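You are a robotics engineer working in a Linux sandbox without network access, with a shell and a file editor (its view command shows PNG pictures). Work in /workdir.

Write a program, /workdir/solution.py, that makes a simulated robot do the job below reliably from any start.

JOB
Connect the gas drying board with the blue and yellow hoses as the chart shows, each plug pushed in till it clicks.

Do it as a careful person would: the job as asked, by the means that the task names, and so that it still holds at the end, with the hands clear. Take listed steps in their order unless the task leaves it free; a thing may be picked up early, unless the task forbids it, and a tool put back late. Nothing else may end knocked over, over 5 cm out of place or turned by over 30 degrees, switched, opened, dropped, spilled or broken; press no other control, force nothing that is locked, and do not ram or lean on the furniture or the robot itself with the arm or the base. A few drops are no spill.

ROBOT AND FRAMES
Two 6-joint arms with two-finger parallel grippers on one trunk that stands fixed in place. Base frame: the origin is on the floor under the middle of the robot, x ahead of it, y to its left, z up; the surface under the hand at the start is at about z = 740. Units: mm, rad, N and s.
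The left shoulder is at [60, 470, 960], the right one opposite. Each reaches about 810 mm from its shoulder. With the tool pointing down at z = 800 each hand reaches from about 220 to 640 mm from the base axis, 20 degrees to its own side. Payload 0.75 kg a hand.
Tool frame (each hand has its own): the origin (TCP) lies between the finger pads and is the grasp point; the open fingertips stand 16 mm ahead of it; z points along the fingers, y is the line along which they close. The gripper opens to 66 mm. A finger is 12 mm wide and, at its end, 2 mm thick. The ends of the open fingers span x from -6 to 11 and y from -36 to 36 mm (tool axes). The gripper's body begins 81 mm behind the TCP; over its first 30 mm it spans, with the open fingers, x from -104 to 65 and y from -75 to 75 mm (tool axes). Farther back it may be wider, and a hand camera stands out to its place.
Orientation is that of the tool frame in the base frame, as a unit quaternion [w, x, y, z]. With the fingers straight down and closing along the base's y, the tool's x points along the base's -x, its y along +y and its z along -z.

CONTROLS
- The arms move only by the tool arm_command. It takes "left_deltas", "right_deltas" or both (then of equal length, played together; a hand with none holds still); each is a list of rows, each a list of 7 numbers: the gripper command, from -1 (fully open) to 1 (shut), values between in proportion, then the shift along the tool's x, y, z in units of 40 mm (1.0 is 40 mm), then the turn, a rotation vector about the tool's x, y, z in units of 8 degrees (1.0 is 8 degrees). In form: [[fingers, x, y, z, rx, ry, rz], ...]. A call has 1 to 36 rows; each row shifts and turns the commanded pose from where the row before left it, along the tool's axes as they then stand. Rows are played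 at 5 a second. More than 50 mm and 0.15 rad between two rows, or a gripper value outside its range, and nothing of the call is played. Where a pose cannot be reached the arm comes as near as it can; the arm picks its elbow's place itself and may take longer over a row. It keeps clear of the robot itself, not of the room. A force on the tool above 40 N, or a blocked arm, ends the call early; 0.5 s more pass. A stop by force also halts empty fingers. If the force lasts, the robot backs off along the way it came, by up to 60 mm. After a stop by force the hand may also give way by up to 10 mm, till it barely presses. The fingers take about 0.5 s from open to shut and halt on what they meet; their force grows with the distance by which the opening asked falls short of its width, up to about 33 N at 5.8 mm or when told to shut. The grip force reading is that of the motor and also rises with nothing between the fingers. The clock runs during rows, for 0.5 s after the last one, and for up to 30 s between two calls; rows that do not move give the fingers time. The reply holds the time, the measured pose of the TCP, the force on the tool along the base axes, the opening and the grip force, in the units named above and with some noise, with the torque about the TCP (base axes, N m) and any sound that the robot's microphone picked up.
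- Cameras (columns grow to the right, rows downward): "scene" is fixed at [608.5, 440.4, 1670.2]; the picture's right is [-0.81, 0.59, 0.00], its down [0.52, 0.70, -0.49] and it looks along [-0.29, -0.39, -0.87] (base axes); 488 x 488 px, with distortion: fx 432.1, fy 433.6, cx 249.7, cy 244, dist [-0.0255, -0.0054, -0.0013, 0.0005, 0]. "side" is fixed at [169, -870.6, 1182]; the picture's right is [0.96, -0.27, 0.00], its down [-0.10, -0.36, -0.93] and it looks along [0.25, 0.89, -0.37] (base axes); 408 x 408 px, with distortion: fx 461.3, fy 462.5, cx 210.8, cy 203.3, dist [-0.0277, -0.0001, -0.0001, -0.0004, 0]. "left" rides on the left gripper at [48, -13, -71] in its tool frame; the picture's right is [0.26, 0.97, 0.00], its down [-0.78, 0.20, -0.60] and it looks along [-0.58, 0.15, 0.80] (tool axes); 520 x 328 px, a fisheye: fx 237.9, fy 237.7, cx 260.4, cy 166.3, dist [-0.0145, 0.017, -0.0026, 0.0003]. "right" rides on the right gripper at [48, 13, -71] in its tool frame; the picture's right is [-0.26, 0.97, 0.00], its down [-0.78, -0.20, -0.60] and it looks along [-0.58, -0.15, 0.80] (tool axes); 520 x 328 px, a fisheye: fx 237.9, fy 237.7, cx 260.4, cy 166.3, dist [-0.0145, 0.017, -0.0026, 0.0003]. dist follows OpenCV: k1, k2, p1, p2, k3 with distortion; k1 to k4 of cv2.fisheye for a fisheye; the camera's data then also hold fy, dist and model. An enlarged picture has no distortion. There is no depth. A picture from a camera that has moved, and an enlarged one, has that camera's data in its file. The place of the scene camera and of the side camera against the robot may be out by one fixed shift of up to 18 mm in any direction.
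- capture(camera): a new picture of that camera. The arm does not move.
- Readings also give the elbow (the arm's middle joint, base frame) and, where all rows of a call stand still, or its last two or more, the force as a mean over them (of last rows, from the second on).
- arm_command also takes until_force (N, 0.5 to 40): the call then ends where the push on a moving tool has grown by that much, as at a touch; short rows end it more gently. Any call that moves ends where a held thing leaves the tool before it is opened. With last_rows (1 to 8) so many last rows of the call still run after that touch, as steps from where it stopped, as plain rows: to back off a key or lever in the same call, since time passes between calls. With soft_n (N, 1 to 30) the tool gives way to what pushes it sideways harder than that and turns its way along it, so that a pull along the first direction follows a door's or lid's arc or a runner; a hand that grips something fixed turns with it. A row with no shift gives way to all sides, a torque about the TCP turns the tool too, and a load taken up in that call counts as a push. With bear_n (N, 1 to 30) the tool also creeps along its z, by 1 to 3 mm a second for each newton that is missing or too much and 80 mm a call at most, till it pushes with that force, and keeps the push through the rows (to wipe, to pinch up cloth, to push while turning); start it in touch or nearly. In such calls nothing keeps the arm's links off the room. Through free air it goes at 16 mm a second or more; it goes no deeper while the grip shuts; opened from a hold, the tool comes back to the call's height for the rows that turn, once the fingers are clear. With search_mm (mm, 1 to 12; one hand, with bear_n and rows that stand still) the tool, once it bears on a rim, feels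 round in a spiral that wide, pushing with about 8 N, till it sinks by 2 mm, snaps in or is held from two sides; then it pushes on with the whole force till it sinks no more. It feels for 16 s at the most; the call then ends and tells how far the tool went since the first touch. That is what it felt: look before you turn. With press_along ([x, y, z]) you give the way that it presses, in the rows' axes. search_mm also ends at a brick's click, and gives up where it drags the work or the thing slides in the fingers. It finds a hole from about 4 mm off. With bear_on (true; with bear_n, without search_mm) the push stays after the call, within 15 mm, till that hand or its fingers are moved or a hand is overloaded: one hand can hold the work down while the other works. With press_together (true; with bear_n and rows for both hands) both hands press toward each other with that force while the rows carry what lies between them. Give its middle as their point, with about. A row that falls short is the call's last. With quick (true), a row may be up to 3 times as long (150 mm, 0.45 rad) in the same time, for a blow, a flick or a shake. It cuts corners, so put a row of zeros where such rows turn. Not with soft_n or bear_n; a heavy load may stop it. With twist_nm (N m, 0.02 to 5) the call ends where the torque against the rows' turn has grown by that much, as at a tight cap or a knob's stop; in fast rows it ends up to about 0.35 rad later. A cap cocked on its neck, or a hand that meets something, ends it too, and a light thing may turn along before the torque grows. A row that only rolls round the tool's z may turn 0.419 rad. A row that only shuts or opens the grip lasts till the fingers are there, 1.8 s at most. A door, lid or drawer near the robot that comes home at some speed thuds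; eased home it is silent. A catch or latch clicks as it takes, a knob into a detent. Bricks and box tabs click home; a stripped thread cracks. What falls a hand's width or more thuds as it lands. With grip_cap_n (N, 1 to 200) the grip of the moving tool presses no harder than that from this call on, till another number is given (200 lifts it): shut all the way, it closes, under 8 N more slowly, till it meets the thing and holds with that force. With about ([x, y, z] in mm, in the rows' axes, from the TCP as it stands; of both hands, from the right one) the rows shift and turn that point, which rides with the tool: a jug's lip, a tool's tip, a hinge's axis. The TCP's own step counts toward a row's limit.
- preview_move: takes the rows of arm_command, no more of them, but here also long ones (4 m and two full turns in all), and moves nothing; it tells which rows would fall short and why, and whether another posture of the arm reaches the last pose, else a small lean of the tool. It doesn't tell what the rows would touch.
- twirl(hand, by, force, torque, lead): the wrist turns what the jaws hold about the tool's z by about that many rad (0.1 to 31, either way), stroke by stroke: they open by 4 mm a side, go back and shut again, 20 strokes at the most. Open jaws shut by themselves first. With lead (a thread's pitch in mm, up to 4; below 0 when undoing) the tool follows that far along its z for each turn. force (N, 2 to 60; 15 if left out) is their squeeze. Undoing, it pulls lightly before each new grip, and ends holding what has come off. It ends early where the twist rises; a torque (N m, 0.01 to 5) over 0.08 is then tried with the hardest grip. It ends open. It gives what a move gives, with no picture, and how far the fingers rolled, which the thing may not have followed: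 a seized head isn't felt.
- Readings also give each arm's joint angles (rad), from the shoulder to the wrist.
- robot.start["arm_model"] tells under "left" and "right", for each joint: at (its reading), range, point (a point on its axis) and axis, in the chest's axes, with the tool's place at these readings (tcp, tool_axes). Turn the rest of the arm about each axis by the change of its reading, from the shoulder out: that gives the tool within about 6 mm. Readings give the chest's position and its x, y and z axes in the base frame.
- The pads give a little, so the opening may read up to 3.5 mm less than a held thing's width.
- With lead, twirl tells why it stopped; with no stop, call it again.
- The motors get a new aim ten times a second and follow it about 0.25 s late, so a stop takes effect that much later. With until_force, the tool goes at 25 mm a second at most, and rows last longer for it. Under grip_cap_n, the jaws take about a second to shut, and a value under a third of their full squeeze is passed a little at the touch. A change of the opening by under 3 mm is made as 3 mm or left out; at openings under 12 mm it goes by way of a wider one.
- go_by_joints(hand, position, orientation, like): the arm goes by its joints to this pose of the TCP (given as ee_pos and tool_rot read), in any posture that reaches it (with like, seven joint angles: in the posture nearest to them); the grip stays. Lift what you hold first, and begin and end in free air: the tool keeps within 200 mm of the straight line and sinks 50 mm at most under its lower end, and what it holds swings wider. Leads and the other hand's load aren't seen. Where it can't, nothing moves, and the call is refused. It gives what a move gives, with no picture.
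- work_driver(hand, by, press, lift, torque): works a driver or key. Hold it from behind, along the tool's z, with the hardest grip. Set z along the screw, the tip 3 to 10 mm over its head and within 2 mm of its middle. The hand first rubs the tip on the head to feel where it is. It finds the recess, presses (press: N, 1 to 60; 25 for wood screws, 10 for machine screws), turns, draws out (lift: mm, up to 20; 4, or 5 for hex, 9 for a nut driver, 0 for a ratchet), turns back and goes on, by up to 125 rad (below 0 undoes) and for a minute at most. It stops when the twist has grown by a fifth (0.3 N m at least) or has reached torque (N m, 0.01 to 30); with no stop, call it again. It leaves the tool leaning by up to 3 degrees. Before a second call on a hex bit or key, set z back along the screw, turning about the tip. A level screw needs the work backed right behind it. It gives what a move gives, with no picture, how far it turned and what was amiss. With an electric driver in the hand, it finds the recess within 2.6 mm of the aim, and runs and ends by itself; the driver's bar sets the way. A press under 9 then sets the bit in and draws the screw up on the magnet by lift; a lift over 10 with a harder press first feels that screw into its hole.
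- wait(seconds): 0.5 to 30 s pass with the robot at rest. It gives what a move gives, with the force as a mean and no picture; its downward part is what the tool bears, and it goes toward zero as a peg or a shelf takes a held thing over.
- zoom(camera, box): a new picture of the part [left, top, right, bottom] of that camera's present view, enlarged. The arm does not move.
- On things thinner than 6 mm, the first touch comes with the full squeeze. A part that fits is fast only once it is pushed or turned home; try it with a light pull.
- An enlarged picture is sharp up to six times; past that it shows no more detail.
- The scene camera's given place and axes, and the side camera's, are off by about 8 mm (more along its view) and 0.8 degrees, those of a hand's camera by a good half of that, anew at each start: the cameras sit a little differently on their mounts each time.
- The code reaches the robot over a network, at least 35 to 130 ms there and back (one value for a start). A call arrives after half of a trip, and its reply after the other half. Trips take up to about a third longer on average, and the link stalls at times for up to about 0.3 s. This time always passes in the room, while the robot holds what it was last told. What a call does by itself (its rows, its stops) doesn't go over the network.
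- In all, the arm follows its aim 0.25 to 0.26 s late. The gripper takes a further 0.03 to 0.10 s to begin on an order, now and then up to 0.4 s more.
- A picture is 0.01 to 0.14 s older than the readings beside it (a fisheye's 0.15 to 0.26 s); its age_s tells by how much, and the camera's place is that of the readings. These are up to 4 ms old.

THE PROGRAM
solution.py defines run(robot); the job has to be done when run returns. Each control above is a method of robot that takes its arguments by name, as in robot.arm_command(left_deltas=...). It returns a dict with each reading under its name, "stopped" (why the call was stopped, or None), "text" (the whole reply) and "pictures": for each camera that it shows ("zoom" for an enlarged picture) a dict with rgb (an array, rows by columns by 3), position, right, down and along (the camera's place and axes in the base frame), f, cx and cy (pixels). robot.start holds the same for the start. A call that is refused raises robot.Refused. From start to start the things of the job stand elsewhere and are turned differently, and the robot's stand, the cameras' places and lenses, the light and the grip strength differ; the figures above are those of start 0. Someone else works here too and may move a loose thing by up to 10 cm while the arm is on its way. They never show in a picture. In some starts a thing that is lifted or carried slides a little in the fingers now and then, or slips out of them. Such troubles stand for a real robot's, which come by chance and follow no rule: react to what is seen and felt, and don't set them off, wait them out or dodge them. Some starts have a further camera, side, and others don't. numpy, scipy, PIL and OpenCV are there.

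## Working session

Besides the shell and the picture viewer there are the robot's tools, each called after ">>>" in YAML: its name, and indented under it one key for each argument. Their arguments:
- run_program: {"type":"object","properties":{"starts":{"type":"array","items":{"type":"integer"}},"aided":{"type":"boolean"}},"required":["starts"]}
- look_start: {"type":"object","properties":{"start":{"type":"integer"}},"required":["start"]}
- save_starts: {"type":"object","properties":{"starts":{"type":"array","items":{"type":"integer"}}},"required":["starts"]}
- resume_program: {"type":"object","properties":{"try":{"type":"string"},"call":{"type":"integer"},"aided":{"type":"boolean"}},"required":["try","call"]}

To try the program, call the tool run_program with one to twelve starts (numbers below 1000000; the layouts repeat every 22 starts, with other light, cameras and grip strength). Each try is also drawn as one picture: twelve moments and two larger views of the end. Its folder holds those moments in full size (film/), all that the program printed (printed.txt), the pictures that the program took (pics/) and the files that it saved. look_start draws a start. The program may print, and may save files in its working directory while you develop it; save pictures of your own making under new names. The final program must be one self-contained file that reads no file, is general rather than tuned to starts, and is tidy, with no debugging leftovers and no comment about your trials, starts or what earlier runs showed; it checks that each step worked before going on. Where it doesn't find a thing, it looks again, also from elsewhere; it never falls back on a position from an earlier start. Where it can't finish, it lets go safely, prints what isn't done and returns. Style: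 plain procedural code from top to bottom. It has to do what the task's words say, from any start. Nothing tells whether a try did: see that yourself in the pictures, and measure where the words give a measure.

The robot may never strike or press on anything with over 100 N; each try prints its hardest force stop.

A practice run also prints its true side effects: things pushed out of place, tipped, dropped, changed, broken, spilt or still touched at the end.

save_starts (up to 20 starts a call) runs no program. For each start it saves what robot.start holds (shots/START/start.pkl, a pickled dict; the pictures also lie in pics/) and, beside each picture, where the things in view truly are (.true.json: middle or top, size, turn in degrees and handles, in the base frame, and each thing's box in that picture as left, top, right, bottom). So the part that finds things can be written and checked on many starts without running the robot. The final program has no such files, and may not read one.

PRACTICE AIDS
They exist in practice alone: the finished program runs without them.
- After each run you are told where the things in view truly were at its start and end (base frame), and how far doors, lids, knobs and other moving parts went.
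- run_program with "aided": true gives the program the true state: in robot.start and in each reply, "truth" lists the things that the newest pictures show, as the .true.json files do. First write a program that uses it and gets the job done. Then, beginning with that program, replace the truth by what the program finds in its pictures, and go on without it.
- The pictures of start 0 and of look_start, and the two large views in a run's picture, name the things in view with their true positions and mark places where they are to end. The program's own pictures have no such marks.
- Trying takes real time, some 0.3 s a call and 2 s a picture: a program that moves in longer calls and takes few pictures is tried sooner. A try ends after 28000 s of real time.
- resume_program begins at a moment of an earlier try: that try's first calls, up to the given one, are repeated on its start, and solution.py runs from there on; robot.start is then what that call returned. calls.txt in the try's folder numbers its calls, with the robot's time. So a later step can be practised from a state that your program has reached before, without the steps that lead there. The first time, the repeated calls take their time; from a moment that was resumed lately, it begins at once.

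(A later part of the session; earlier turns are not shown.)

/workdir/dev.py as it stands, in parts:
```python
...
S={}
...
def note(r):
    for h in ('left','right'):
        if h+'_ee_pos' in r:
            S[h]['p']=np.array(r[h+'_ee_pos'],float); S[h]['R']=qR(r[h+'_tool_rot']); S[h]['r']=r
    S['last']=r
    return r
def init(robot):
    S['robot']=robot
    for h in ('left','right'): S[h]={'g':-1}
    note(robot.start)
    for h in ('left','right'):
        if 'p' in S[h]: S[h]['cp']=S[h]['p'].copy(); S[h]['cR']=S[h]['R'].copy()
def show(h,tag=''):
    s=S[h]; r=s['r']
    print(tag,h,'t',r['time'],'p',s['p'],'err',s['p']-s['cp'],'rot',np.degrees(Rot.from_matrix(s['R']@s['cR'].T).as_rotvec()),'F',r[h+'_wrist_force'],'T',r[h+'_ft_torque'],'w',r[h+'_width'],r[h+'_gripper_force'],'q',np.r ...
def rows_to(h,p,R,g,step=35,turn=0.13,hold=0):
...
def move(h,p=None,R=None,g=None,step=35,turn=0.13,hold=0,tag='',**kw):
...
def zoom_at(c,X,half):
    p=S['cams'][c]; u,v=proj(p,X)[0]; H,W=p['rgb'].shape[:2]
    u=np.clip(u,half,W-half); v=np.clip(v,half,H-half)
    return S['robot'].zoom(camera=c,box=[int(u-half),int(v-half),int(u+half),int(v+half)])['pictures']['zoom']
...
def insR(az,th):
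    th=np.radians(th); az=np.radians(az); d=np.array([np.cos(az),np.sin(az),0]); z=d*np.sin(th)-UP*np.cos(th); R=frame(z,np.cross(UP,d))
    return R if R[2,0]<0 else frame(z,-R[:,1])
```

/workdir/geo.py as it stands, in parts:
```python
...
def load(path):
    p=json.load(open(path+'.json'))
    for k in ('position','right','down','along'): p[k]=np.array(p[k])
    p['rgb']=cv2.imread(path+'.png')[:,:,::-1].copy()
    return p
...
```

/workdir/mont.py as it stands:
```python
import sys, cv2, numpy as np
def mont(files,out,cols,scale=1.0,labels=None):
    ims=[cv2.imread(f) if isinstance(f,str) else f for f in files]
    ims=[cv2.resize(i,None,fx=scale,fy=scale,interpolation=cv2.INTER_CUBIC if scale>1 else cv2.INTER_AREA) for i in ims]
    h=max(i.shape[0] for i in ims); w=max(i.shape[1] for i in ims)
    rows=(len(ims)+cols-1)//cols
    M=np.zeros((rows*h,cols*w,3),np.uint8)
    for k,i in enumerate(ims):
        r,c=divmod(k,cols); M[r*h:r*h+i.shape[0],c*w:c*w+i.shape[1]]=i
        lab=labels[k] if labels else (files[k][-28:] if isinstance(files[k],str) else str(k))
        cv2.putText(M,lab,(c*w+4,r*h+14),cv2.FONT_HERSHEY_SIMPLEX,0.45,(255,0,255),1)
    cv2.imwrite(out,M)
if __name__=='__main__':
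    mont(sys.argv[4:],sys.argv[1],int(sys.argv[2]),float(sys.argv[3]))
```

View /workdir/v/a.png

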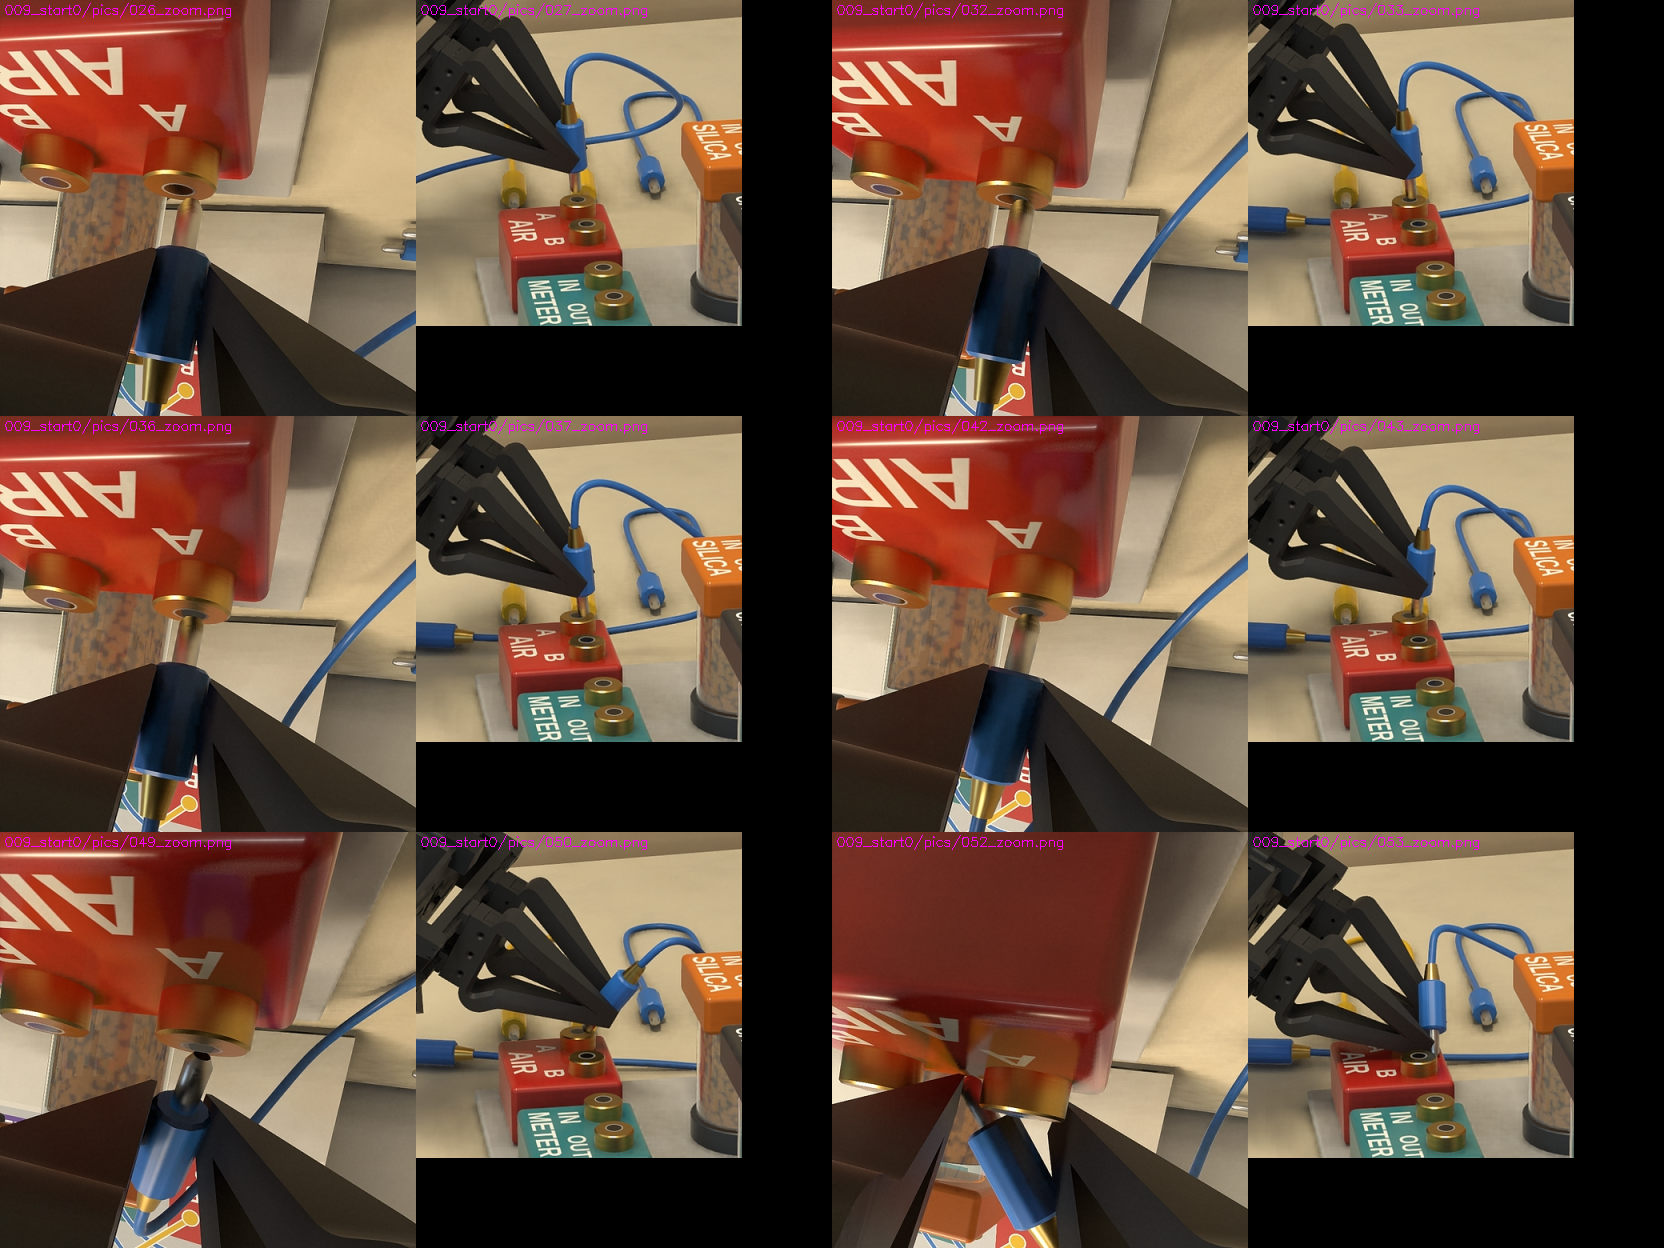

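```bash
cd /workdir; cat > kin.py <<'E'
import numpy as np, pickle
from scipy.spatial.transform import Rotation as Rot
J6=[0,1,3,4,5,6]
def rotm(v):
    t=np.linalg.norm(v)
    if t<1e-12: return np.eye(3)
    k=v/t; K=np.array([[0,-k[2],k[1]],[k[2],0,-k[0]],[-k[1],k[0],0]]); return np.eye(3)+np.sin(t)*K+(1-np.cos(t))*K@K
def model(start,h):
    m=start['arm_model'][h]; c=np.array([0,0,960.])
    ax=np.array(m['axis'])[J6]; ax/=np.linalg.norm(ax,axis=1)[:,None]
    U,_,V=np.linalg.svd(np.array(m['tool_axes']).T)
    return dict(at=np.array(m['at'])[J6],pt=np.array(m['point'])[J6]+c,ax=ax,p=np.array(m['tcp'])+c,R=U@V,lim=np.array(m['range'])[J6])
def fk(m,q):
    R=np.eye(3);t=np.zeros(3);P=[];A=[]
    for i in range(6):
        P.append(R@m['pt'][i]+t);A.append(R@m['ax'][i])
        Ri=rotm(m['ax'][i]*(q[i]-m['at'][i])); t=t+R@(m['pt'][i]-Ri@m['pt'][i]); R=R@Ri
    p=R@m['p']+t;P=np.array(P);A=np.array(A)
    return p,R@m['R'],np.r_[np.cross(A,p-P).T,A.T],P,A
def ik(m,p,R,q):
    q=np.array(q,float)
    for i in range(50):
        p0,R0,J,_,_=fk(m,q); e=np.r_[p-p0,200*Rot.from_matrix(R@R0.T).as_rotvec()]; J=J*np.array([1,1,1,200,200,200])[:,None]
        if np.linalg.norm(e)<1e-3: break
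        q+=np.linalg.solve(J.T@J+1*np.eye(6),J.T@e)
    return q
E
python3 - <<'E'
from kin import *
np.set_printoptions(precision=2,suppress=True)
for s in (0,5,9):
  st=pickle.load(open(f'shots/{s}/start.pkl','rb'))
  for h in ('left','right'):
    m=model(st,h); p,R,J,P,A=fk(m,np.zeros(6)); print(h,p,R.ravel(),P.ravel(),A.ravel())
st=pickle.load(open(f'shots/0/start.pkl','rb'));m=model(st,'left')
p,R,*_=fk(m,[0.899, 0.553, 2.161, -2.576, 0.616, 2.861]);print(p,Rot.from_matrix(R).as_quat(),'412.6, 125.8, 802.8; 0.464, 0.232, 0.846, -0.121')
E
cat > e5.py <<'E'
def run(robot):
    init(robot); log=[]
    def mv(h,*a,**k):
        r=move(h,*a,**k); log.append((h,S[h]['cp'].copy(),S[h]['cR'].copy(),{k:v for k,v in r.items() if k not in('pictures','text')}))
    move('right',[250,-450,1100])
    rng=np.random.default_rng(0)
    h='left'
    for P,R in (([380,150,900.],insR(-85,55)),([400,100,950.],insR(10,55))):
        move(h,[350,200,1000],insR(-50,10)); mv(h,P,R,hold=2)
        for ax in range(3):
            for d in [1]*2+[2]*4+[-2]*10+[2]*5:
                mv(h,S[h]['cp']+np.eye(3)[ax]*d,hold=1)
        for i in range(25):
            mv(h,np.array(P)+rng.normal(size=3)*12,Rot.from_rotvec(rng.normal(size=3)*0.04).as_matrix()@R,hold=rng.integers(0,6))
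    pickle.dump(log,open('log.pkl','wb'))
E
sed -i "s/^    print(tag,h,'t'/    if not S.get('quiet'): print(tag,h,'t'/" dev.py; sed -i "s/init(robot); log/init(robot); S['quiet']=1; log/" e5.py
cat dev.py e5.py > solution.py
```

```text
left [ 119.5   469.99 1759.59] [ 1.  0. -0. -0.  1.  0.  0. -0.  1.] [  60.    470.    912.     60.    470.    960.    119.62  470.01 1259.96
  119.61  470.06 1459.9   119.6   470.01 1559.88  119.57  469.97 1664.59] [ 0.  0. -1. -0.  1.  0. -0.  1.  0. -0.  0. -1.  0.  1. -0. -0. -0. -1.]
right [ 119.62 -469.96 1759.8 ] [ 1. -0. -0.  0.  1.  0.  0. -0.  1.] [  60.   -470.    911.9    60.   -470.    960.    119.54 -469.99 1260.03
  119.61 -469.97 1460.02  119.61 -469.98 1560.08  119.66 -469.98 1664.79] [ 0.  0.  1.  0.  1.  0.  0.  1.  0. -0.  0.  1. -0.  1. -0. -0.  0.  1.]
left [ 119.64  470.01 1759.77] [ 1.  0. -0. -0.  1. -0.  0.  0.  1.] [  60.    470.    912.     60.    470.    960.    119.61  469.96 1260.02
  119.67  469.99 1459.95  119.66  469.97 1560.05  119.69  469.95 1664.76] [ 0.  0. -1.  0.  1.  0.  0.  1. -0. -0.  0. -1.  0.  1.  0. -0.  0. -1.]
right [ 119.39 -469.93 1759.7 ] [ 1. -0. -0.  0.  1. -0.  0.  0.  1.] [  60.   -470.    911.9    60.   -470.    960.    119.54 -469.95 1260.02
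  119.55 -470.01 1460.05  119.5  -469.98 1559.97  119.49 -469.98 1664.79] [ 0.  0.  1.  0.  1.  0.  0.  1.  0. -0.  0.  1.  0.  1.  0. -0. -0.  1.]
left [ 119.49  469.98 1759.73] [ 1.  0. -0. -0.  1. -0.  0.  0.  1.] [  60.    470.    912.     60.    470.    960.    119.55  470.03 1260.
  119.52  469.99 1459.96  119.5   469.96 1560.01  119.55  469.95 1664.72] [ 0.  0. -1. -0.  1.  0. -0.  1.  0.  0.  0. -1. -0.  1.  0.  0.  0. -1.]
right [ 119.43 -469.95 1759.75] [ 1. -0. -0.  0.  1.  0.  0. -0.  1.] [  60.   -470.    911.9    60.   -470.    960.    119.53 -470.04 1259.96
  119.45 -469.99 1459.96  119.46 -470.05 1560.02  119.49 -470.01 1664.73] [ 0.  0.  1. -0.  1.  0. -0.  1. -0. -0.  0.  1. -0.  1. -0. -0.  0.  1.]
[412.78 125.95 803.07] [ 0.23  0.85 -0.12  0.46] 412.6, 125.8, 802.8; 0.464, 0.232, 0.846, -0.121
```

>>> run_program:
  starts: [0,5]

```text
start 0: the program ran to its end; ended at 206 s after 181 calls; force stops 0; side effects: none; picture: runs/010_start0/film.png
truly, at the start (base frame, mm): blue gas hose middle [354.0, 364.0, 743.0]; blue hose plug middle [314.0, 275.0, 747.0], turned 163.0 degrees; blue hose plug middle [353.0, 266.0, 747.0], turned -8.0 degrees; blue gas hose middle [346.0, -362.0, 743.0]; blue hose plug middle [312.0, -270.0, 747.0], turned 12.0 degrees; blue hose plug middle [351.0, -264.0, 747.0], turned -175.0 degrees; blue gas hose middle [534.0, 353.0, 743.0]; blue hose plug middle [498.0, 261.0, 747.0], turned 165.0 degrees; blue hose plug middle [538.0, 255.0, 747.0], turned -5.0 degrees; blue gas hose middle [554.0, -400.0, 743.0]; blue hose plug middle [528.0, -305.0, 747.0], turned 6.0 degrees; blue hose plug middle [568.0, -303.0, 747.0], turned -180.0 degrees; blue gas hose middle [631.0, 327.0, 743.0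]; blue hose plug middle [600.0, 234.0, 747.0], turned 169.0 degrees; blue hose plug middle [640.0, 229.0, 747.0], turned -2.0 degrees; yellow gas hose middle [455.0, 349.0, 743.0]
truly, at the end (base frame, mm): blue gas hose middle [354.0, 364.0, 743.0]; blue hose plug middle [314.0, 275.0, 747.0], turned 163.0 degrees; blue hose plug middle [353.0, 266.0, 747.0], turned -8.0 degrees; blue gas hose middle [346.0, -362.0, 743.0]; blue hose plug middle [312.0, -270.0, 747.0], turned 12.0 degrees; blue hose plug middle [351.0, -264.0, 747.0], turned -175.0 degrees; blue gas hose middle [534.0, 353.0, 743.0]; blue hose plug middle [498.0, 261.0, 747.0], turned 165.0 degrees; blue hose plug middle [538.0, 255.0, 747.0], turned -5.0 degrees; blue gas hose middle [554.0, -400.0, 743.0]; blue hose plug middle [528.0, -305.0, 747.0], turned 6.0 degrees; blue hose plug middle [568.0, -303.0, 747.0], turned -180.0 degrees; blue gas hose middle [631.0, 327.0, 743.0]; blue hose plug middle [600.0, 234.0, 747.0], turned 169.0 degrees; blue hose plug middle [640.0, 229.0, 747.0], turned -2.0 degrees; yellow gas hose middle [455.0, 349.0, 743.0]

start 5: the program ran to its end; ended at 202 s after 181 calls; force stops 0; side effects: none; picture: runs/010_start5/film.png
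truly, at the start (base frame, mm): blue gas hose middle [393.0, 382.0, 743.0]; blue hose plug middle [377.0, 285.0, 747.0], turned 178.0 degrees; blue hose plug middle [417.0, 287.0, 747.0], turned 7.0 degrees; blue gas hose middle [398.0, -315.0, 743.0]; blue hose plug middle [387.0, -218.0, 747.0], turned -2.0 degrees; blue hose plug middle [427.0, -221.0, 747.0], turned 171.0 degrees; blue gas hose middle [568.0, 392.0, 743.0]; blue hose plug middle [558.0, 295.0, 747.0], turned -179.0 degrees; blue hose plug middle [598.0, 299.0, 747.0], turned 11.0 degrees; blue gas hose middle [567.0, -303.0, 743.0]; blue hose plug middle [538.0, -209.0, 747.0], turned 9.0 degrees; blue hose plug middle [578.0, -205.0, 747.0], turned -177.0 degrees; blue gas hose middle [662.0, 381.0, 743.0]; blue hose plug middle [657.0, 283.0, 747.0], turned -176.0 degrees; blue hose plug middle [697.0, 289.0, 747.0], turned 13.0 degrees; yellow gas hose middle [467.0, 347.0, 743.0]
truly, at the end (base frame, mm): blue gas hose middle [393.0, 382.0, 743.0]; blue hose plug middle [377.0, 285.0, 747.0], turned 178.0 degrees; blue hose plug middle [417.0, 287.0, 747.0], turned 7.0 degrees; blue gas hose middle [398.0, -315.0, 743.0]; blue hose plug middle [387.0, -218.0, 747.0], turned -2.0 degrees; blue hose plug middle [427.0, -221.0, 747.0], turned 171.0 degrees; blue gas hose middle [568.0, 392.0, 743.0]; blue hose plug middle [558.0, 295.0, 747.0], turned -179.0 degrees; blue hose plug middle [598.0, 299.0, 747.0], turned 11.0 degrees; blue gas hose middle [567.0, -303.0, 743.0]; blue hose plug middle [538.0, -209.0, 747.0], turned 9.0 degrees; blue hose plug middle [578.0, -205.0, 747.0], turned -177.0 degrees; blue gas hose middle [662.0, 381.0, 743.0]; blue hose plug middle [657.0, 283.0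, 747.0], turned -176.0 degrees; blue hose plug middle [697.0, 289.0, 747.0], turned 13.0 degrees; yellow gas hose middle [467.0, 347.0, 743.0]
```

```bash
cd /workdir; ls runs/*/log.pkl
```

```text
runs/010_start0/log.pkl
runs/010_start5/log.pkl
```

```bash
cd /workdir; cat > a1.py <<'E'
from kin import *
import sys
np.set_printoptions(precision=1,suppress=True,linewidth=200)
for s in (0,5):
  st=pickle.load(open(f'shots/{s}/start.pkl','rb'));m=model(st,'left')
  m['p']=m['p']
  L=pickle.load(open(f'runs/010_start{s}/log.pkl','rb'))
  E=[];T=[];Q=[];C=[]
  for h,cp,cR,r in L:
    q=np.array(r['left_joint angles'])[J6]; w=r['left_tool_rot']; R=Rot.from_quat(w[1:]+w[:1]).as_matrix()
    qm=ik(m,np.array(r['left_ee_pos']),R,q)
    qc=ik(m,cp,cR,q); p,R,J,_,_=fk(m,q)
    F=r.get('left_mean force',r['left_wrist_force'])
    tau=J.T@np.r_[np.array(F)/1000,r['left_ft_torque']]
    E.append(qc-qm);T.append(tau);Q.append(qm);C.append(qc)
  E=np.array(E)*1000;T=np.array(T);Q=np.array(Q)*1000;C=np.array(C)*1000
  if s==0:
    for i in list(range(0,22))+list(range(43,75)): print(i,'dc',C[i]-C[i-1],'e',E[i],'tau*10',T[i]*10)
  for j in range(6):
    k=np.polyfit(E[:,j]/1000,T[:,j],1); print(j,np.round(k,2).tolist(),'res %.3f'%np.std(T[:,j]-np.polyval(k,E[:,j]/1000)),np.percentile(E[:89,j],[2,98]),np.percentile(E[89:,j],[2,98]))
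E
python3 a1.py
```

```text
0 dc [ -648.7  -150.7   450.5  2548.6  -305.7 -4084.8] e [-2.5 12.2  0.7  2.6  3.7 -1.5] tau*10 [  0.9 -16.5 -13.3   3.2   0.4  -0.7]
1 dc [-1.3  2.1 -3.5 -2.3  1.1  1.9] e [-2.  10.4 -3.9 -2.9  1.4  2.6] tau*10 [  9.1 -12.5  -0.5   0.3   5.1  -0.3]
2 dc [-1.3  2.1 -3.6 -2.3  1.1  1.9] e [-4.7  9.5 -7.5 -3.5  5.8  2.9] tau*10 [10.8 -7.7 14.3 -3.4  8.2  0.4]
3 dc [-2.6  4.3 -7.1 -4.6  2.1  3.8] e [ -5.3  10.3 -10.8  -6.5   5.6   4.5] tau*10 [16.1 -5.9 17.5 -4.1  9.7  0.6]
4 dc [-2.6  4.3 -7.2 -4.6  2.1  3.8] e [ -6.8   9.7 -10.8  -8.    6.8   5.2] tau*10 [15.3 -2.6 22.1 -5.4  9.1  0.7]
5 dc [-2.6  4.3 -7.2 -4.6  2.1  3.8] e [-7.6  9.9 -9.2 -4.5  6.   1.5] tau*10 [11.3 -5.9 17.3 -3.9  8.2  0.9]
6 dc [-2.5  4.3 -7.2 -4.5  2.1  3.8] e [-6.1  9.5 -9.6 -6.1  8.   4.1] tau*10 [14.2 -2.6 21.1 -5.1  8.8  0.8]
7 dc [ 2.5 -4.3  7.2  4.5 -2.1 -3.8] e [-3.7  5.1 -1.8 -1.1  5.9 -0.5] tau*10 [ 3.1 -7.   2.6 -1.2  3.  -0.3]
8 dc [ 2.6 -4.3  7.2  4.6 -2.1 -3.8] e [-0.2 -0.4  6.   1.4  0.8 -2.6] tau*10 [ -3.2  -8.8 -11.7   2.4  -1.   -1. ]
9 dc [ 2.6 -4.3  7.2  4.6 -2.1 -3.8] e [ 1.6 -3.7  5.5 -0.2 -0.9 -1.5] tau*10 [-10.3  -2.6 -17.3   3.9  -5.8  -0.9]
10 dc [ 2.6 -4.3  7.1  4.6 -2.1 -3.8] e [ 3.4 -8.8  6.4  2.6 -4.2 -0.2] tau*10 [-14.6   8.  -13.7   2.7  -9.9  -0.7]
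11 dc [ 2.6 -4.2  7.1  4.6 -2.1 -3.8] e [  0.2 -13.6   3.1  -1.7  -3.4  -0.3] tau*10 [-18.3  17.1 -16.    3.1 -14.3  -0.9]
12 dc [ 2.7 -4.2  7.1  4.7 -2.1 -3.8] e [ -0.6 -13.1   2.7   1.2  -0.6  -4. ] tau*10 [-21.4  20.  -15.4   2.8 -16.2  -0.8]
13 dc [ 2.7 -4.2  7.   4.7 -2.1 -3.8] e [  1.7 -15.9   5.7   0.1  -2.8  -0.3] tau*10 [-15.5  20.9 -13.7   2.8 -14.3  -0.6]
14 dc [ 2.7 -4.2  7.   4.7 -2.1 -3.8] e [  0.2 -15.8   4.5  -1.4   1.    0.2] tau*10 [-15.6  22.8 -12.7   2.6 -14.6  -0.4]
15 dc [ 2.8 -4.2  7.   4.7 -2.1 -3.7] e [  1.  -15.1   1.5  -6.4  -1.9   6.9] tau*10 [-15.6  13.4 -19.1   4.6 -12.3  -0.8]
16 dc [ 2.8 -4.2  7.   4.8 -2.1 -3.7] e [  4.4 -15.9   5.5   5.5  -5.1  -1.8] tau*10 [-14.1  18.9 -14.9   3.  -13.6  -0.7]
17 dc [-2.8  4.2 -7.  -4.8  2.1  3.7] e [  1.3 -10.6  -2.8  -0.7  -1.6   0.5] tau*10 [-6.6 24.2  2.7  0.  -8.8  0.8]
18 dc [-2.8  4.2 -7.  -4.7  2.1  3.7] e [-1.6 -6.2 -8.3 -4.9  1.3  6.4] tau*10 [-0.2 15.2 18.6 -4.7 -1.1  0.9]
19 dc [-2.7  4.2 -7.  -4.7  2.1  3.8] e [-3.8 -2.4 -3.3 -0.1  1.3 -2.6] tau*10 [ 7.4 11.4 19.6 -5.1  2.7  0.6]
20 dc [-2.7  4.2 -7.  -4.7  2.1  3.8] e [ -6.5   2.4  -8.6 -10.    4.9   7. ] tau*10 [ 7.5  4.4 21.  -5.2  4.5  0.8]
21 dc [-2.7  4.2 -7.1 -4.7  2.1  3.8] e [-8.4  6.1 -8.5 -8.4  6.7  6. ] tau*10 [13.3 -2.  19.5 -4.8  8.1  0.5]
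43 dc [-0.  -2.5 -0.6 -3.2  0.4  4.5] e [-5.  -7.1  3.9 -8.   4.8  3.8] tau*10 [ -0.9   6.9 -12.8   5.1  -8.1   0.8]
44 dc [-0.  -2.5 -0.6 -3.2  0.4  4.5] e [ -4.8  -9.9   2.3 -10.1   4.    9.1] tau*10 [ -2.9   8.4 -13.4   4.9  -9.8   0.5]
45 dc [-0.  -5.  -1.3 -6.5  0.8  9. ] e [ -5.  -12.9   0.3  -7.2   5.7   6. ] tau*10 [ -6.6  23.6  -2.7   1.1 -14.2   0.4]
46 dc [-0.  -5.  -1.4 -6.5  0.8  9. ] e [ -5.2 -17.3  -0.9  -7.6   6.8   7.6] tau*10 [ -8.8  23.8  -2.6   1.1 -15.1   0.4]
47 dc [-0.  -4.9 -1.4 -6.5  0.8  9. ] e [ -5.7 -17.4  -1.7  -8.7   7.3   8.8] tau*10 [ -6.1  21.9  -3.4   1.2 -13.8   0.1]
48 dc [-0.  -4.9 -1.5 -6.5  0.9  9. ] e [ -4.9 -17.1  -3.   -5.5   5.6   3.2] tau*10 [ -1.9  23.4   0.9   0.2 -11.7   0.6]
49 dc [ 0.   4.9  1.5  6.5 -0.9 -9. ] e [ -4.3 -13.    0.2   1.6   2.3  -0.9] tau*10 [-3.8 16.3 -1.3 -1.2 -9.8 -0.9]
50 dc [ 0.   4.9  1.4  6.5 -0.8 -9. ] e [-4.4 -6.9 -0.6 -0.5  3.5  0.5] tau*10 [-5.2  6.6 -3.7 -0.2 -6.8 -0.6]
51 dc [ 0.   5.   1.4  6.5 -0.8 -9. ] e [-3.8 -2.5  1.4 -0.9  0.4  3.5] tau*10 [ -3.3  -3.9 -12.8   2.5  -3.7  -0.9]
52 dc [ 0.   5.   1.3  6.5 -0.8 -9. ] e [-4.7  3.5  1.4  0.1  2.6  0.1] tau*10 [ -0.6  -7.8 -15.    3.4  -1.6  -0.9]
53 dc [ 0.   5.   1.3  6.5 -0.7 -9. ] e [-4.   8.5  2.2  1.   1.2 -1.7] tau*10 [ -2.9 -17.8 -16.9   4.2   1.5  -0.8]
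54 dc [ 0.   5.1  1.2  6.5 -0.7 -9. ] e [-4.5  7.9  3.2 -3.1  0.2 -0.6] tau*10 [  2.2 -14.4  -8.6   1.5   5.8  -0.8]
55 dc [ 0.   5.1  1.2  6.5 -0.6 -9. ] e [-4.2  8.3  4.9  3.2 -0.7 -5.8] tau*10 [  1.8 -15.5  -9.8   1.9   5.   -0.8]
56 dc [ 0.   5.1  1.2  6.5 -0.6 -9. ] e [-3.7  8.5  5.6  4.1 -2.  -5.6] tau*10 [ -1.1 -21.2 -13.7   2.8   5.4  -1.3]
57 dc [ 0.   5.2  1.1  6.5 -0.5 -9. ] e [-4.2  9.1  6.   1.3 -0.4 -6.5] tau*10 [ -6.9 -19.7 -17.2   3.9   3.4  -1.1]
58 dc [ 0.   5.2  1.1  6.5 -0.5 -9. ] e [-4.8 10.   6.1  1.8 -0.  -7.9] tau*10 [ -2.4 -16.8  -9.6   1.6   5.7  -1.1]
59 dc [-0.  -5.2 -1.1 -6.5  0.5  9. ] e [-4.4  4.2  5.2 -3.6 -0.6 -2.9] tau*10 [-3.3 -3.2 -3.   1.8  1.8  0.6]
60 dc [-0.  -5.2 -1.1 -6.5  0.5  9. ] e [-4.3 -1.7  5.2  1.2  0.7 -7.1] tau*10 [-3.8  7.7 -3.7  2.  -3.5  0.7]
61 dc [-0.  -5.1 -1.2 -6.5  0.6  9. ] e [-4.4 -6.2  4.2  4.6  1.2 -7.6] tau*10 [ -8.6  14.9  -9.9   3.9 -11.2   0.6]
62 dc [-0.  -5.1 -1.2 -6.5  0.6  9. ] e [ -4.  -11.1   1.7  -2.8   1.   -2. ] tau*10 [-13.7  22.8  -3.9   1.9 -13.8   0.6]
63 dc [-0.  -5.1 -1.2 -6.5  0.7  9. ] e [ -3.8 -12.2   0.7  -4.6   2.   -0.4] tau*10 [ -9.4  23.5  -5.9   2.4 -13.3   0.6]
64 dc [ 10.4 -24.6   2.   -0.4 -26.3  12.3] e [  0.6 -11.1   2.9   3.6  -7.   -5.8] tau*10 [-13.   23.1  -4.4   1.9 -11.1   0.9]
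65 dc [-31.6 134.1 -99.1 -35.6 117.3 -58.8] e [ -6.7  12.6  -8.8  -1.1   2.6 -14. ] tau*10 [13.4 -3.9 19.2 -4.4  9.2  1.2]
66 dc [  63.2  -76.9  103.6  151.2 -123.7  -39.7] e [ -3.2 -10.9   3.1   9.4  -8.1 -11.7] tau*10 [-14.1  19.8 -14.8   3.  -13.   -1. ]
67 dc [ -83.4  -30.2   15.  -151.5   62.1  101.7] e [ -4.7  -8.   -7.4 -13.6   5.5   6.9] tau*10 [-13.4  19.  -15.2   5.6 -18.6   0.7]
68 dc [ 89.3  -2.3   1.2 101.9 -80.1 -89.9] e [-0.8 -9.3 -6.2 -1.7 -4.3  1. ] tau*10 [-9.3 20.5 -4.1 -0.3 -9.4 -1. ]
69 dc [-61.8  -3.7 -16.5 -18.4  52.4  46.5] e [ -2.1 -11.4  -5.9   0.7   1.3  -5.3] tau*10 [ 0.4 27.7 17.8 -4.6 -8.4  0.8]
70 dc [  41.2    9.4 -140.1 -241.1  -13.9  298.6] e [ 0.5 -2.  -4.6  0.1 -5.2 -4.4] tau*10 [ 9.  17.6 24.7 -5.4  6.7  0.7]
71 dc [-105.3  -34.5   41.7  -51.5  110.   -83.4] e [ -3.8  -9.6   5.3   0.8   0.  -11.4] tau*10 [-12.3  17.  -17.8   5.5 -19.8   0.8]
72 dc [  66.8   50.1  118.4  278.6 -115.9 -221.8] e [-1.6  8.2  5.1  1.3 -2.3 -2.5] tau*10 [ -2.5 -17.1 -14.6   3.1   4.4  -1.1]
73 dc [ 64.2 -23.2  -7.3 -43.5 -78.1  49.2] e [  4.  -12.2  -1.5  -5.9  -5.8   6.9] tau*10 [-8.4 22.8  0.2  0.4 -8.4  0.5]
74 dc [-77.6 -91.9  43.3 -14.3  63.2 -62.3] e [  1.3 -11.2   3.8   9.2  -2.7 -11.6] tau*10 [-11.7  15.9 -17.5   4.  -16.4  -0.4]
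0 [-34.04, -0.05] res 1.098 [-9.3  3.5] [-5.8  4.9]
1 [-105.07, -0.08] res 0.676 [-17.3  12.3] [-24.8   7.7]
2 [-197.5, 0.1] res 1.026 [-11.1   8.2] [-9.2 11.4]
3 [8.17, 0.07] res 0.439 [-12.1   7.9] [-10.    4.9]
4 [-1.91, -0.21] res 1.231 [-7.3  7.9] [-8.6  6.3]
5 [1.77, 0.0] res 0.064 [-11.6   9.3] [-9.4  9.7]
0 [-40.69, 0.08] res 1.060 [-5.9  4.2] [-3.5  4.5]
1 [-102.26, -0.17] res 0.637 [-19.8   9.2] [-26.    7.4]
2 [-197.93, 0.2] res 0.900 [-8.9 11.3] [-13.1  10.4]
3 [2.43, 0.01] res 0.429 [-9.4 16.3] [-5.2  8.4]
4 [1.15, -0.23] res 1.181 [-7.   8.4] [-9.2  4.6]
5 [1.26, 0.0] res 0.064 [-14.4  10.8] [-7.2  9.2]
```

```bash
cd /workdir; head -30 runs/009_start0/calls.txt | tr '\n' ';'; cat > e4.py <<'E'
def run(robot):
    init(robot); S['cams']=pickle.load(open('/workdir/shots/0/start.pkl','rb'))['pictures']
    h='left'; S[h]['g']=1
    R=insR(-30,55); K=np.array([411,125,781.])
    S[h]['cp']=K+[0,0,55]-R@[2,0,8]; S[h]['cR']=R
    def look(): robot.zoom(camera=h,box=[220,40,340,160]); zoom_at('side',K+[0,0,20],25)
    move(h,S[h]['cp']+[-15.5,-1.5,-22],step=10,hold=2); 
    move(h,S[h]['cp']+[0,0,-7],step=10,hold=2); look()
    dn=list(S[h]['R'].T@[0,0,-1.])
    r=note(robot.arm_command(left_deltas=[[1,0,0,0,0,0,0]]*5,bear_n=20,search_mm=3,press_along=dn)); show(h); look()
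    r=note(robot.arm_command(left_deltas=[[1,0,0,0,0,0,0]]*15,bear_n=30,soft_n=2,press_along=dn)); show(h); look()
E
cat dev.py e4.py > solution.py
```

```text
1 2.8 s arm_command;2 6.1 s arm_command;3 7.9 s arm_command;4 8.0 s capture;5 10.6 s arm_command;6 10.7 s capture;7 10.7 s zoom;8 12.3 s arm_command;9 12.4 s capture;10 15.4 s arm_command;11 15.4 s capture;12 20.2 s arm_command;13 20.3 s capture;14 20.4 s zoom;15 25.0 s arm_command;16 26.5 s arm_command;17 27.5 s arm_command;18 28.5 s arm_command;19 29.4 s arm_command;20 29.5 s zoom;21 29.6 s zoom;22 31.0 s arm_command;23 32.4 s arm_command;24 33.7 s arm_command;25 33.8 s zoom;26 33.9 s zoom;27 35.3 s arm_command;28 36.6 s arm_command;29 36.7 s zoom;30 36.8 s zoom;
```

>>> resume_program:
  try: "runs/007_start0"
  call: 15

```text
start 0: the program ran to its end; ended at 49 s after 10 calls; force stops 1, the hardest at 40 N; side effects: gb blue0 hose b is still touched; picture: runs/011_start0/film.png
truly, at the start (base frame, mm): blue gas hose middle [354.0, 364.0, 743.0]; blue hose plug middle [314.0, 275.0, 747.0], turned 163.0 degrees; blue hose plug middle [353.0, 266.0, 747.0], turned -8.0 degrees; blue gas hose middle [346.0, -362.0, 743.0]; blue hose plug middle [312.0, -270.0, 747.0], turned 12.0 degrees; blue hose plug middle [351.0, -264.0, 747.0], turned -175.0 degrees; blue gas hose middle [534.0, 353.0, 743.0]; blue hose plug middle [498.0, 261.0, 747.0], turned 165.0 degrees; blue hose plug middle [538.0, 255.0, 747.0], turned -5.0 degrees; blue gas hose middle [554.0, -400.0, 743.0]; blue hose plug middle [528.0, -305.0, 747.0], turned 6.0 degrees; blue hose plug middle [568.0, -303.0, 747.0], turned -180.0 degrees; blue gas hose middle [631.0, 327.0, 743.0]; blue hose plug middle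 [600.0, 234.0, 747.0], turned 169.0 degrees; blue hose plug middle [640.0, 229.0, 747.0], turned -2.0 degrees; yellow gas hose middle [455.0, 349.0, 743.0]
truly, at the end (base frame, mm): blue gas hose middle [478.0, 165.0, 768.0]; blue hose plug middle [366.0, 223.0, 747.0], turned 74.0 degrees; blue hose plug middle [432.0, 125.0, 804.0], turned 178.0 degrees; blue gas hose middle [346.0, -362.0, 743.0]; blue hose plug middle [312.0, -270.0, 747.0], turned 12.0 degrees; blue hose plug middle [351.0, -264.0, 747.0], turned -175.0 degrees; blue gas hose middle [534.0, 353.0, 743.0]; blue hose plug middle [498.0, 261.0, 747.0], turned 165.0 degrees; blue hose plug middle [538.0, 255.0, 747.0], turned -5.0 degrees; blue gas hose middle [554.0, -400.0, 743.0]; blue hose plug middle [528.0, -305.0, 747.0], turned 6.0 degrees; blue hose plug middle [568.0, -303.0, 747.0], turned -180.0 degrees; blue gas hose middle [631.0, 327.0, 743.0]; blue hose plug middle [600.0, 234.0, 747.0], turned 169.0 degrees; blue hose plug middle [640.0, 229.0, 747.0], turned -2.0 degrees; yellow gas hose middle [455.0, 349.0, 743.0]
 left t 26.5 p [393.8 123.9 824.4] err [ 3.  -2.3  4.2] rot [ 0.1 -0.6 -0.4] F [1.7, -1.8, 3.5] T [0.1, 0.29, -0.09] w 12.4 33.2 q [  54.   26.    0.  126. -140.   32.  158.] stop None []
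 left t 27.7 p [392.7 124.6 815.2] err [ 1.9 -1.6  2. ] rot [ 0.3 -0.5 -0.2] F [0.3, 0.4, 4.2] T [0.1, 0.36, 0.02] w 12.4 32.9 q [  54.   28.    0.  126. -141.   33.  160.] stop None []
 left t 45.3 p [390.6 124.6 811.1] err [-0.2 -1.6 -2.1] rot [-1.3 -2.4  0.1] F [4.4, -4.5, 10.3] T [0.04, 0.19, -0.06] w 12.4 33.3 q [  55.   29.    0.  127. -144.   37.  164.] stop None [('the left tool went since the first touch', [-2.1, 0.7, -0.9])]
 left t 49.2 p [402.  119.5 796.8] err [ 11.2  -6.7 -16.4] rot [-4.  -6.3 -0.1] F [-1.6, 2.7, 0.0] T [0.05, 0.02, -0.05] w 12.4 32.8 q [  54.   35.    0.  125. -149.   45.  169.] stop stopped in row 15 (left hand): the force on the tool passed its limit at 40 N (the readings are from after the stop); the commanded pose is now the measured one [('stops so far', '1, the hardest at 40 N'), ('stopped in row 15 (left hand)', 'the force on the tool passed its limit at 40 N (the readings are from after the stop); the commanded pose is now the measured one')]
```

```bash
cd /workdir; R=$(ls -d runs/* | tail -1); python3 mont.py v/a.png 4 0.8 $(ls $R/pics/*zoom.png | tail -n 6)
```

```text
(no output)
```

View /workdir/v/a.png

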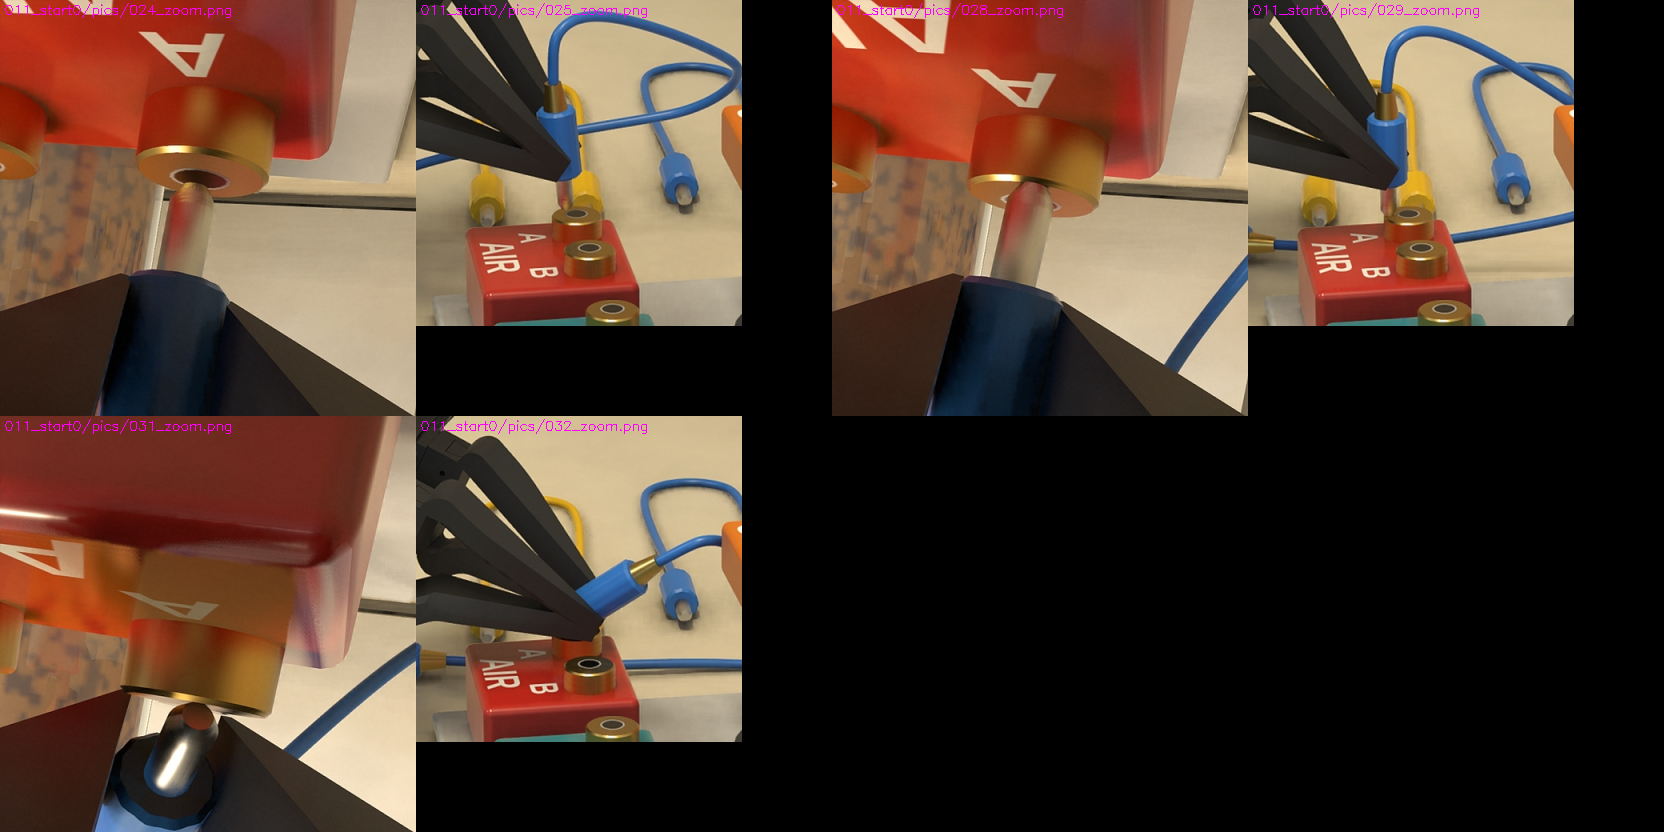

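```bash
cd /workdir; cat > e4.py <<'E'
def run(robot):
    init(robot); S['cams']=pickle.load(open('/workdir/shots/0/start.pkl','rb'))['pictures']
    h='left'; S[h]['g']=1
    R=insR(-30,55); K=np.array([411,125,781.])
    S[h]['cp']=np.array([398.4,126.2,818.3]); S[h]['cR']=R
    def look(): robot.zoom(camera=h,box=[220,40,340,160]); zoom_at('side',K+[0,0,20],25)
    move(h,S[h]['cp']+[-0.5,-1.8,-2.5],step=10,hold=2); look()
    move(h,S[h]['cp']+[0,0,-3],step=10,hold=2); look()
    move(h,S[h]['cp']+[0,0,-3],step=10,hold=2); look()
    dn=list(S[h]['R'].T@[0,0,-1.])
    r=note(robot.arm_command(left_deltas=[[1,0,0,0,0,0,0]]*5,bear_n=15,search_mm=4,press_along=dn)); show(h); look()
E
cat dev.py e4.py > solution.py
```

```text
(no output)
```

>>> resume_program:
  try: "runs/009_start0"
  call: 22

```text
start 0: the program ran to its end; ended at 50 s after 12 calls; force stops 0; side effects: gb blue0 hose b is still touched; picture: runs/012_start0/film.png
truly, at the start (base frame, mm): blue gas hose middle [354.0, 364.0, 743.0]; blue hose plug middle [314.0, 275.0, 747.0], turned 163.0 degrees; blue hose plug middle [353.0, 266.0, 747.0], turned -8.0 degrees; blue gas hose middle [346.0, -362.0, 743.0]; blue hose plug middle [312.0, -270.0, 747.0], turned 12.0 degrees; blue hose plug middle [351.0, -264.0, 747.0], turned -175.0 degrees; blue gas hose middle [534.0, 353.0, 743.0]; blue hose plug middle [498.0, 261.0, 747.0], turned 165.0 degrees; blue hose plug middle [538.0, 255.0, 747.0], turned -5.0 degrees; blue gas hose middle [554.0, -400.0, 743.0]; blue hose plug middle [528.0, -305.0, 747.0], turned 6.0 degrees; blue hose plug middle [568.0, -303.0, 747.0], turned -180.0 degrees; blue gas hose middle [631.0, 327.0, 743.0]; blue hose plug middle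 [600.0, 234.0, 747.0], turned 169.0 degrees; blue hose plug middle [640.0, 229.0, 747.0], turned -2.0 degrees; yellow gas hose middle [455.0, 349.0, 743.0]
truly, at the end (base frame, mm): blue gas hose middle [460.0, 166.0, 785.0]; blue hose plug middle [361.0, 227.0, 747.0], turned 67.0 degrees; blue hose plug middle [422.0, 131.0, 801.0], turned 165.0 degrees; blue gas hose middle [346.0, -362.0, 743.0]; blue hose plug middle [312.0, -270.0, 747.0], turned 12.0 degrees; blue hose plug middle [351.0, -264.0, 747.0], turned -175.0 degrees; blue gas hose middle [534.0, 353.0, 743.0]; blue hose plug middle [498.0, 261.0, 747.0], turned 165.0 degrees; blue hose plug middle [538.0, 255.0, 747.0], turned -5.0 degrees; blue gas hose middle [554.0, -400.0, 743.0]; blue hose plug middle [528.0, -305.0, 747.0], turned 6.0 degrees; blue hose plug middle [568.0, -303.0, 747.0], turned -180.0 degrees; blue gas hose middle [631.0, 327.0, 743.0]; blue hose plug middle [600.0, 234.0, 747.0], turned 169.0 degrees; blue hose plug middle [640.0, 229.0, 747.0], turned -2.0 degrees; yellow gas hose middle [455.0, 349.0, 743.0]
 left t 32.2 p [396.8 125.9 815.9] err [-1.1  1.5  0.1] rot [ 0.6 -0.3 -0.5] F [-2.6, 4.5, 4.0] T [0.14, 0.25, -0.19] w 12.4 33.2 q [  53.   28.    0.  126. -142.   32.  159.] stop None []
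 left t 33.5 p [396.6 125.9 812.7] err [-1.3  1.5 -0.1] rot [ 0.6 -0.2 -0.3] F [-2.8, 5.2, 6.0] T [0.09, 0.34, 0.01] w 12.4 32.4 q [  54.   28.    0.  125. -142.   32.  160.] stop None []
 left t 34.8 p [396.3 123.8 810.6] err [-1.6 -0.6  0.8] rot [ 0.4 -0.3 -0.6] F [-3.6, 4.3, 4.7] T [0.06, 0.33, -0.03] w 12.4 32.7 q [  54.   29.    0.  125. -142.   32.  160.] stop None []
 left t 49.7 p [397.7 122.9 799.3] err [ -0.2  -1.5 -10.5] rot [-1.5 -2.8 -0.6] F [-1.3, 2.6, 0.6] T [-0.02, 0.08, -0.19] w 12.4 33.0 q [  54.   32.    0.  126. -147.   39.  166.] stop stopped in row 5 (left hand): it sank and bears again, or is held from two sides; the commanded pose is now the measured one [('the left tool went since the first touch', [1.5, -0.6, -7.2]), ('heard', 'snap'), ('stopped in row 5 (left hand)', 'it sank and bears again, or is held from two sides; the commanded pose is now the measured one')]
```

```bash
cd /workdir; R=$(ls -d runs/* | tail -1); python3 mont.py v/a.png 4 0.8 $(ls $R/pics/*zoom.png | tail -n 8)
```

```text
(no output)
```

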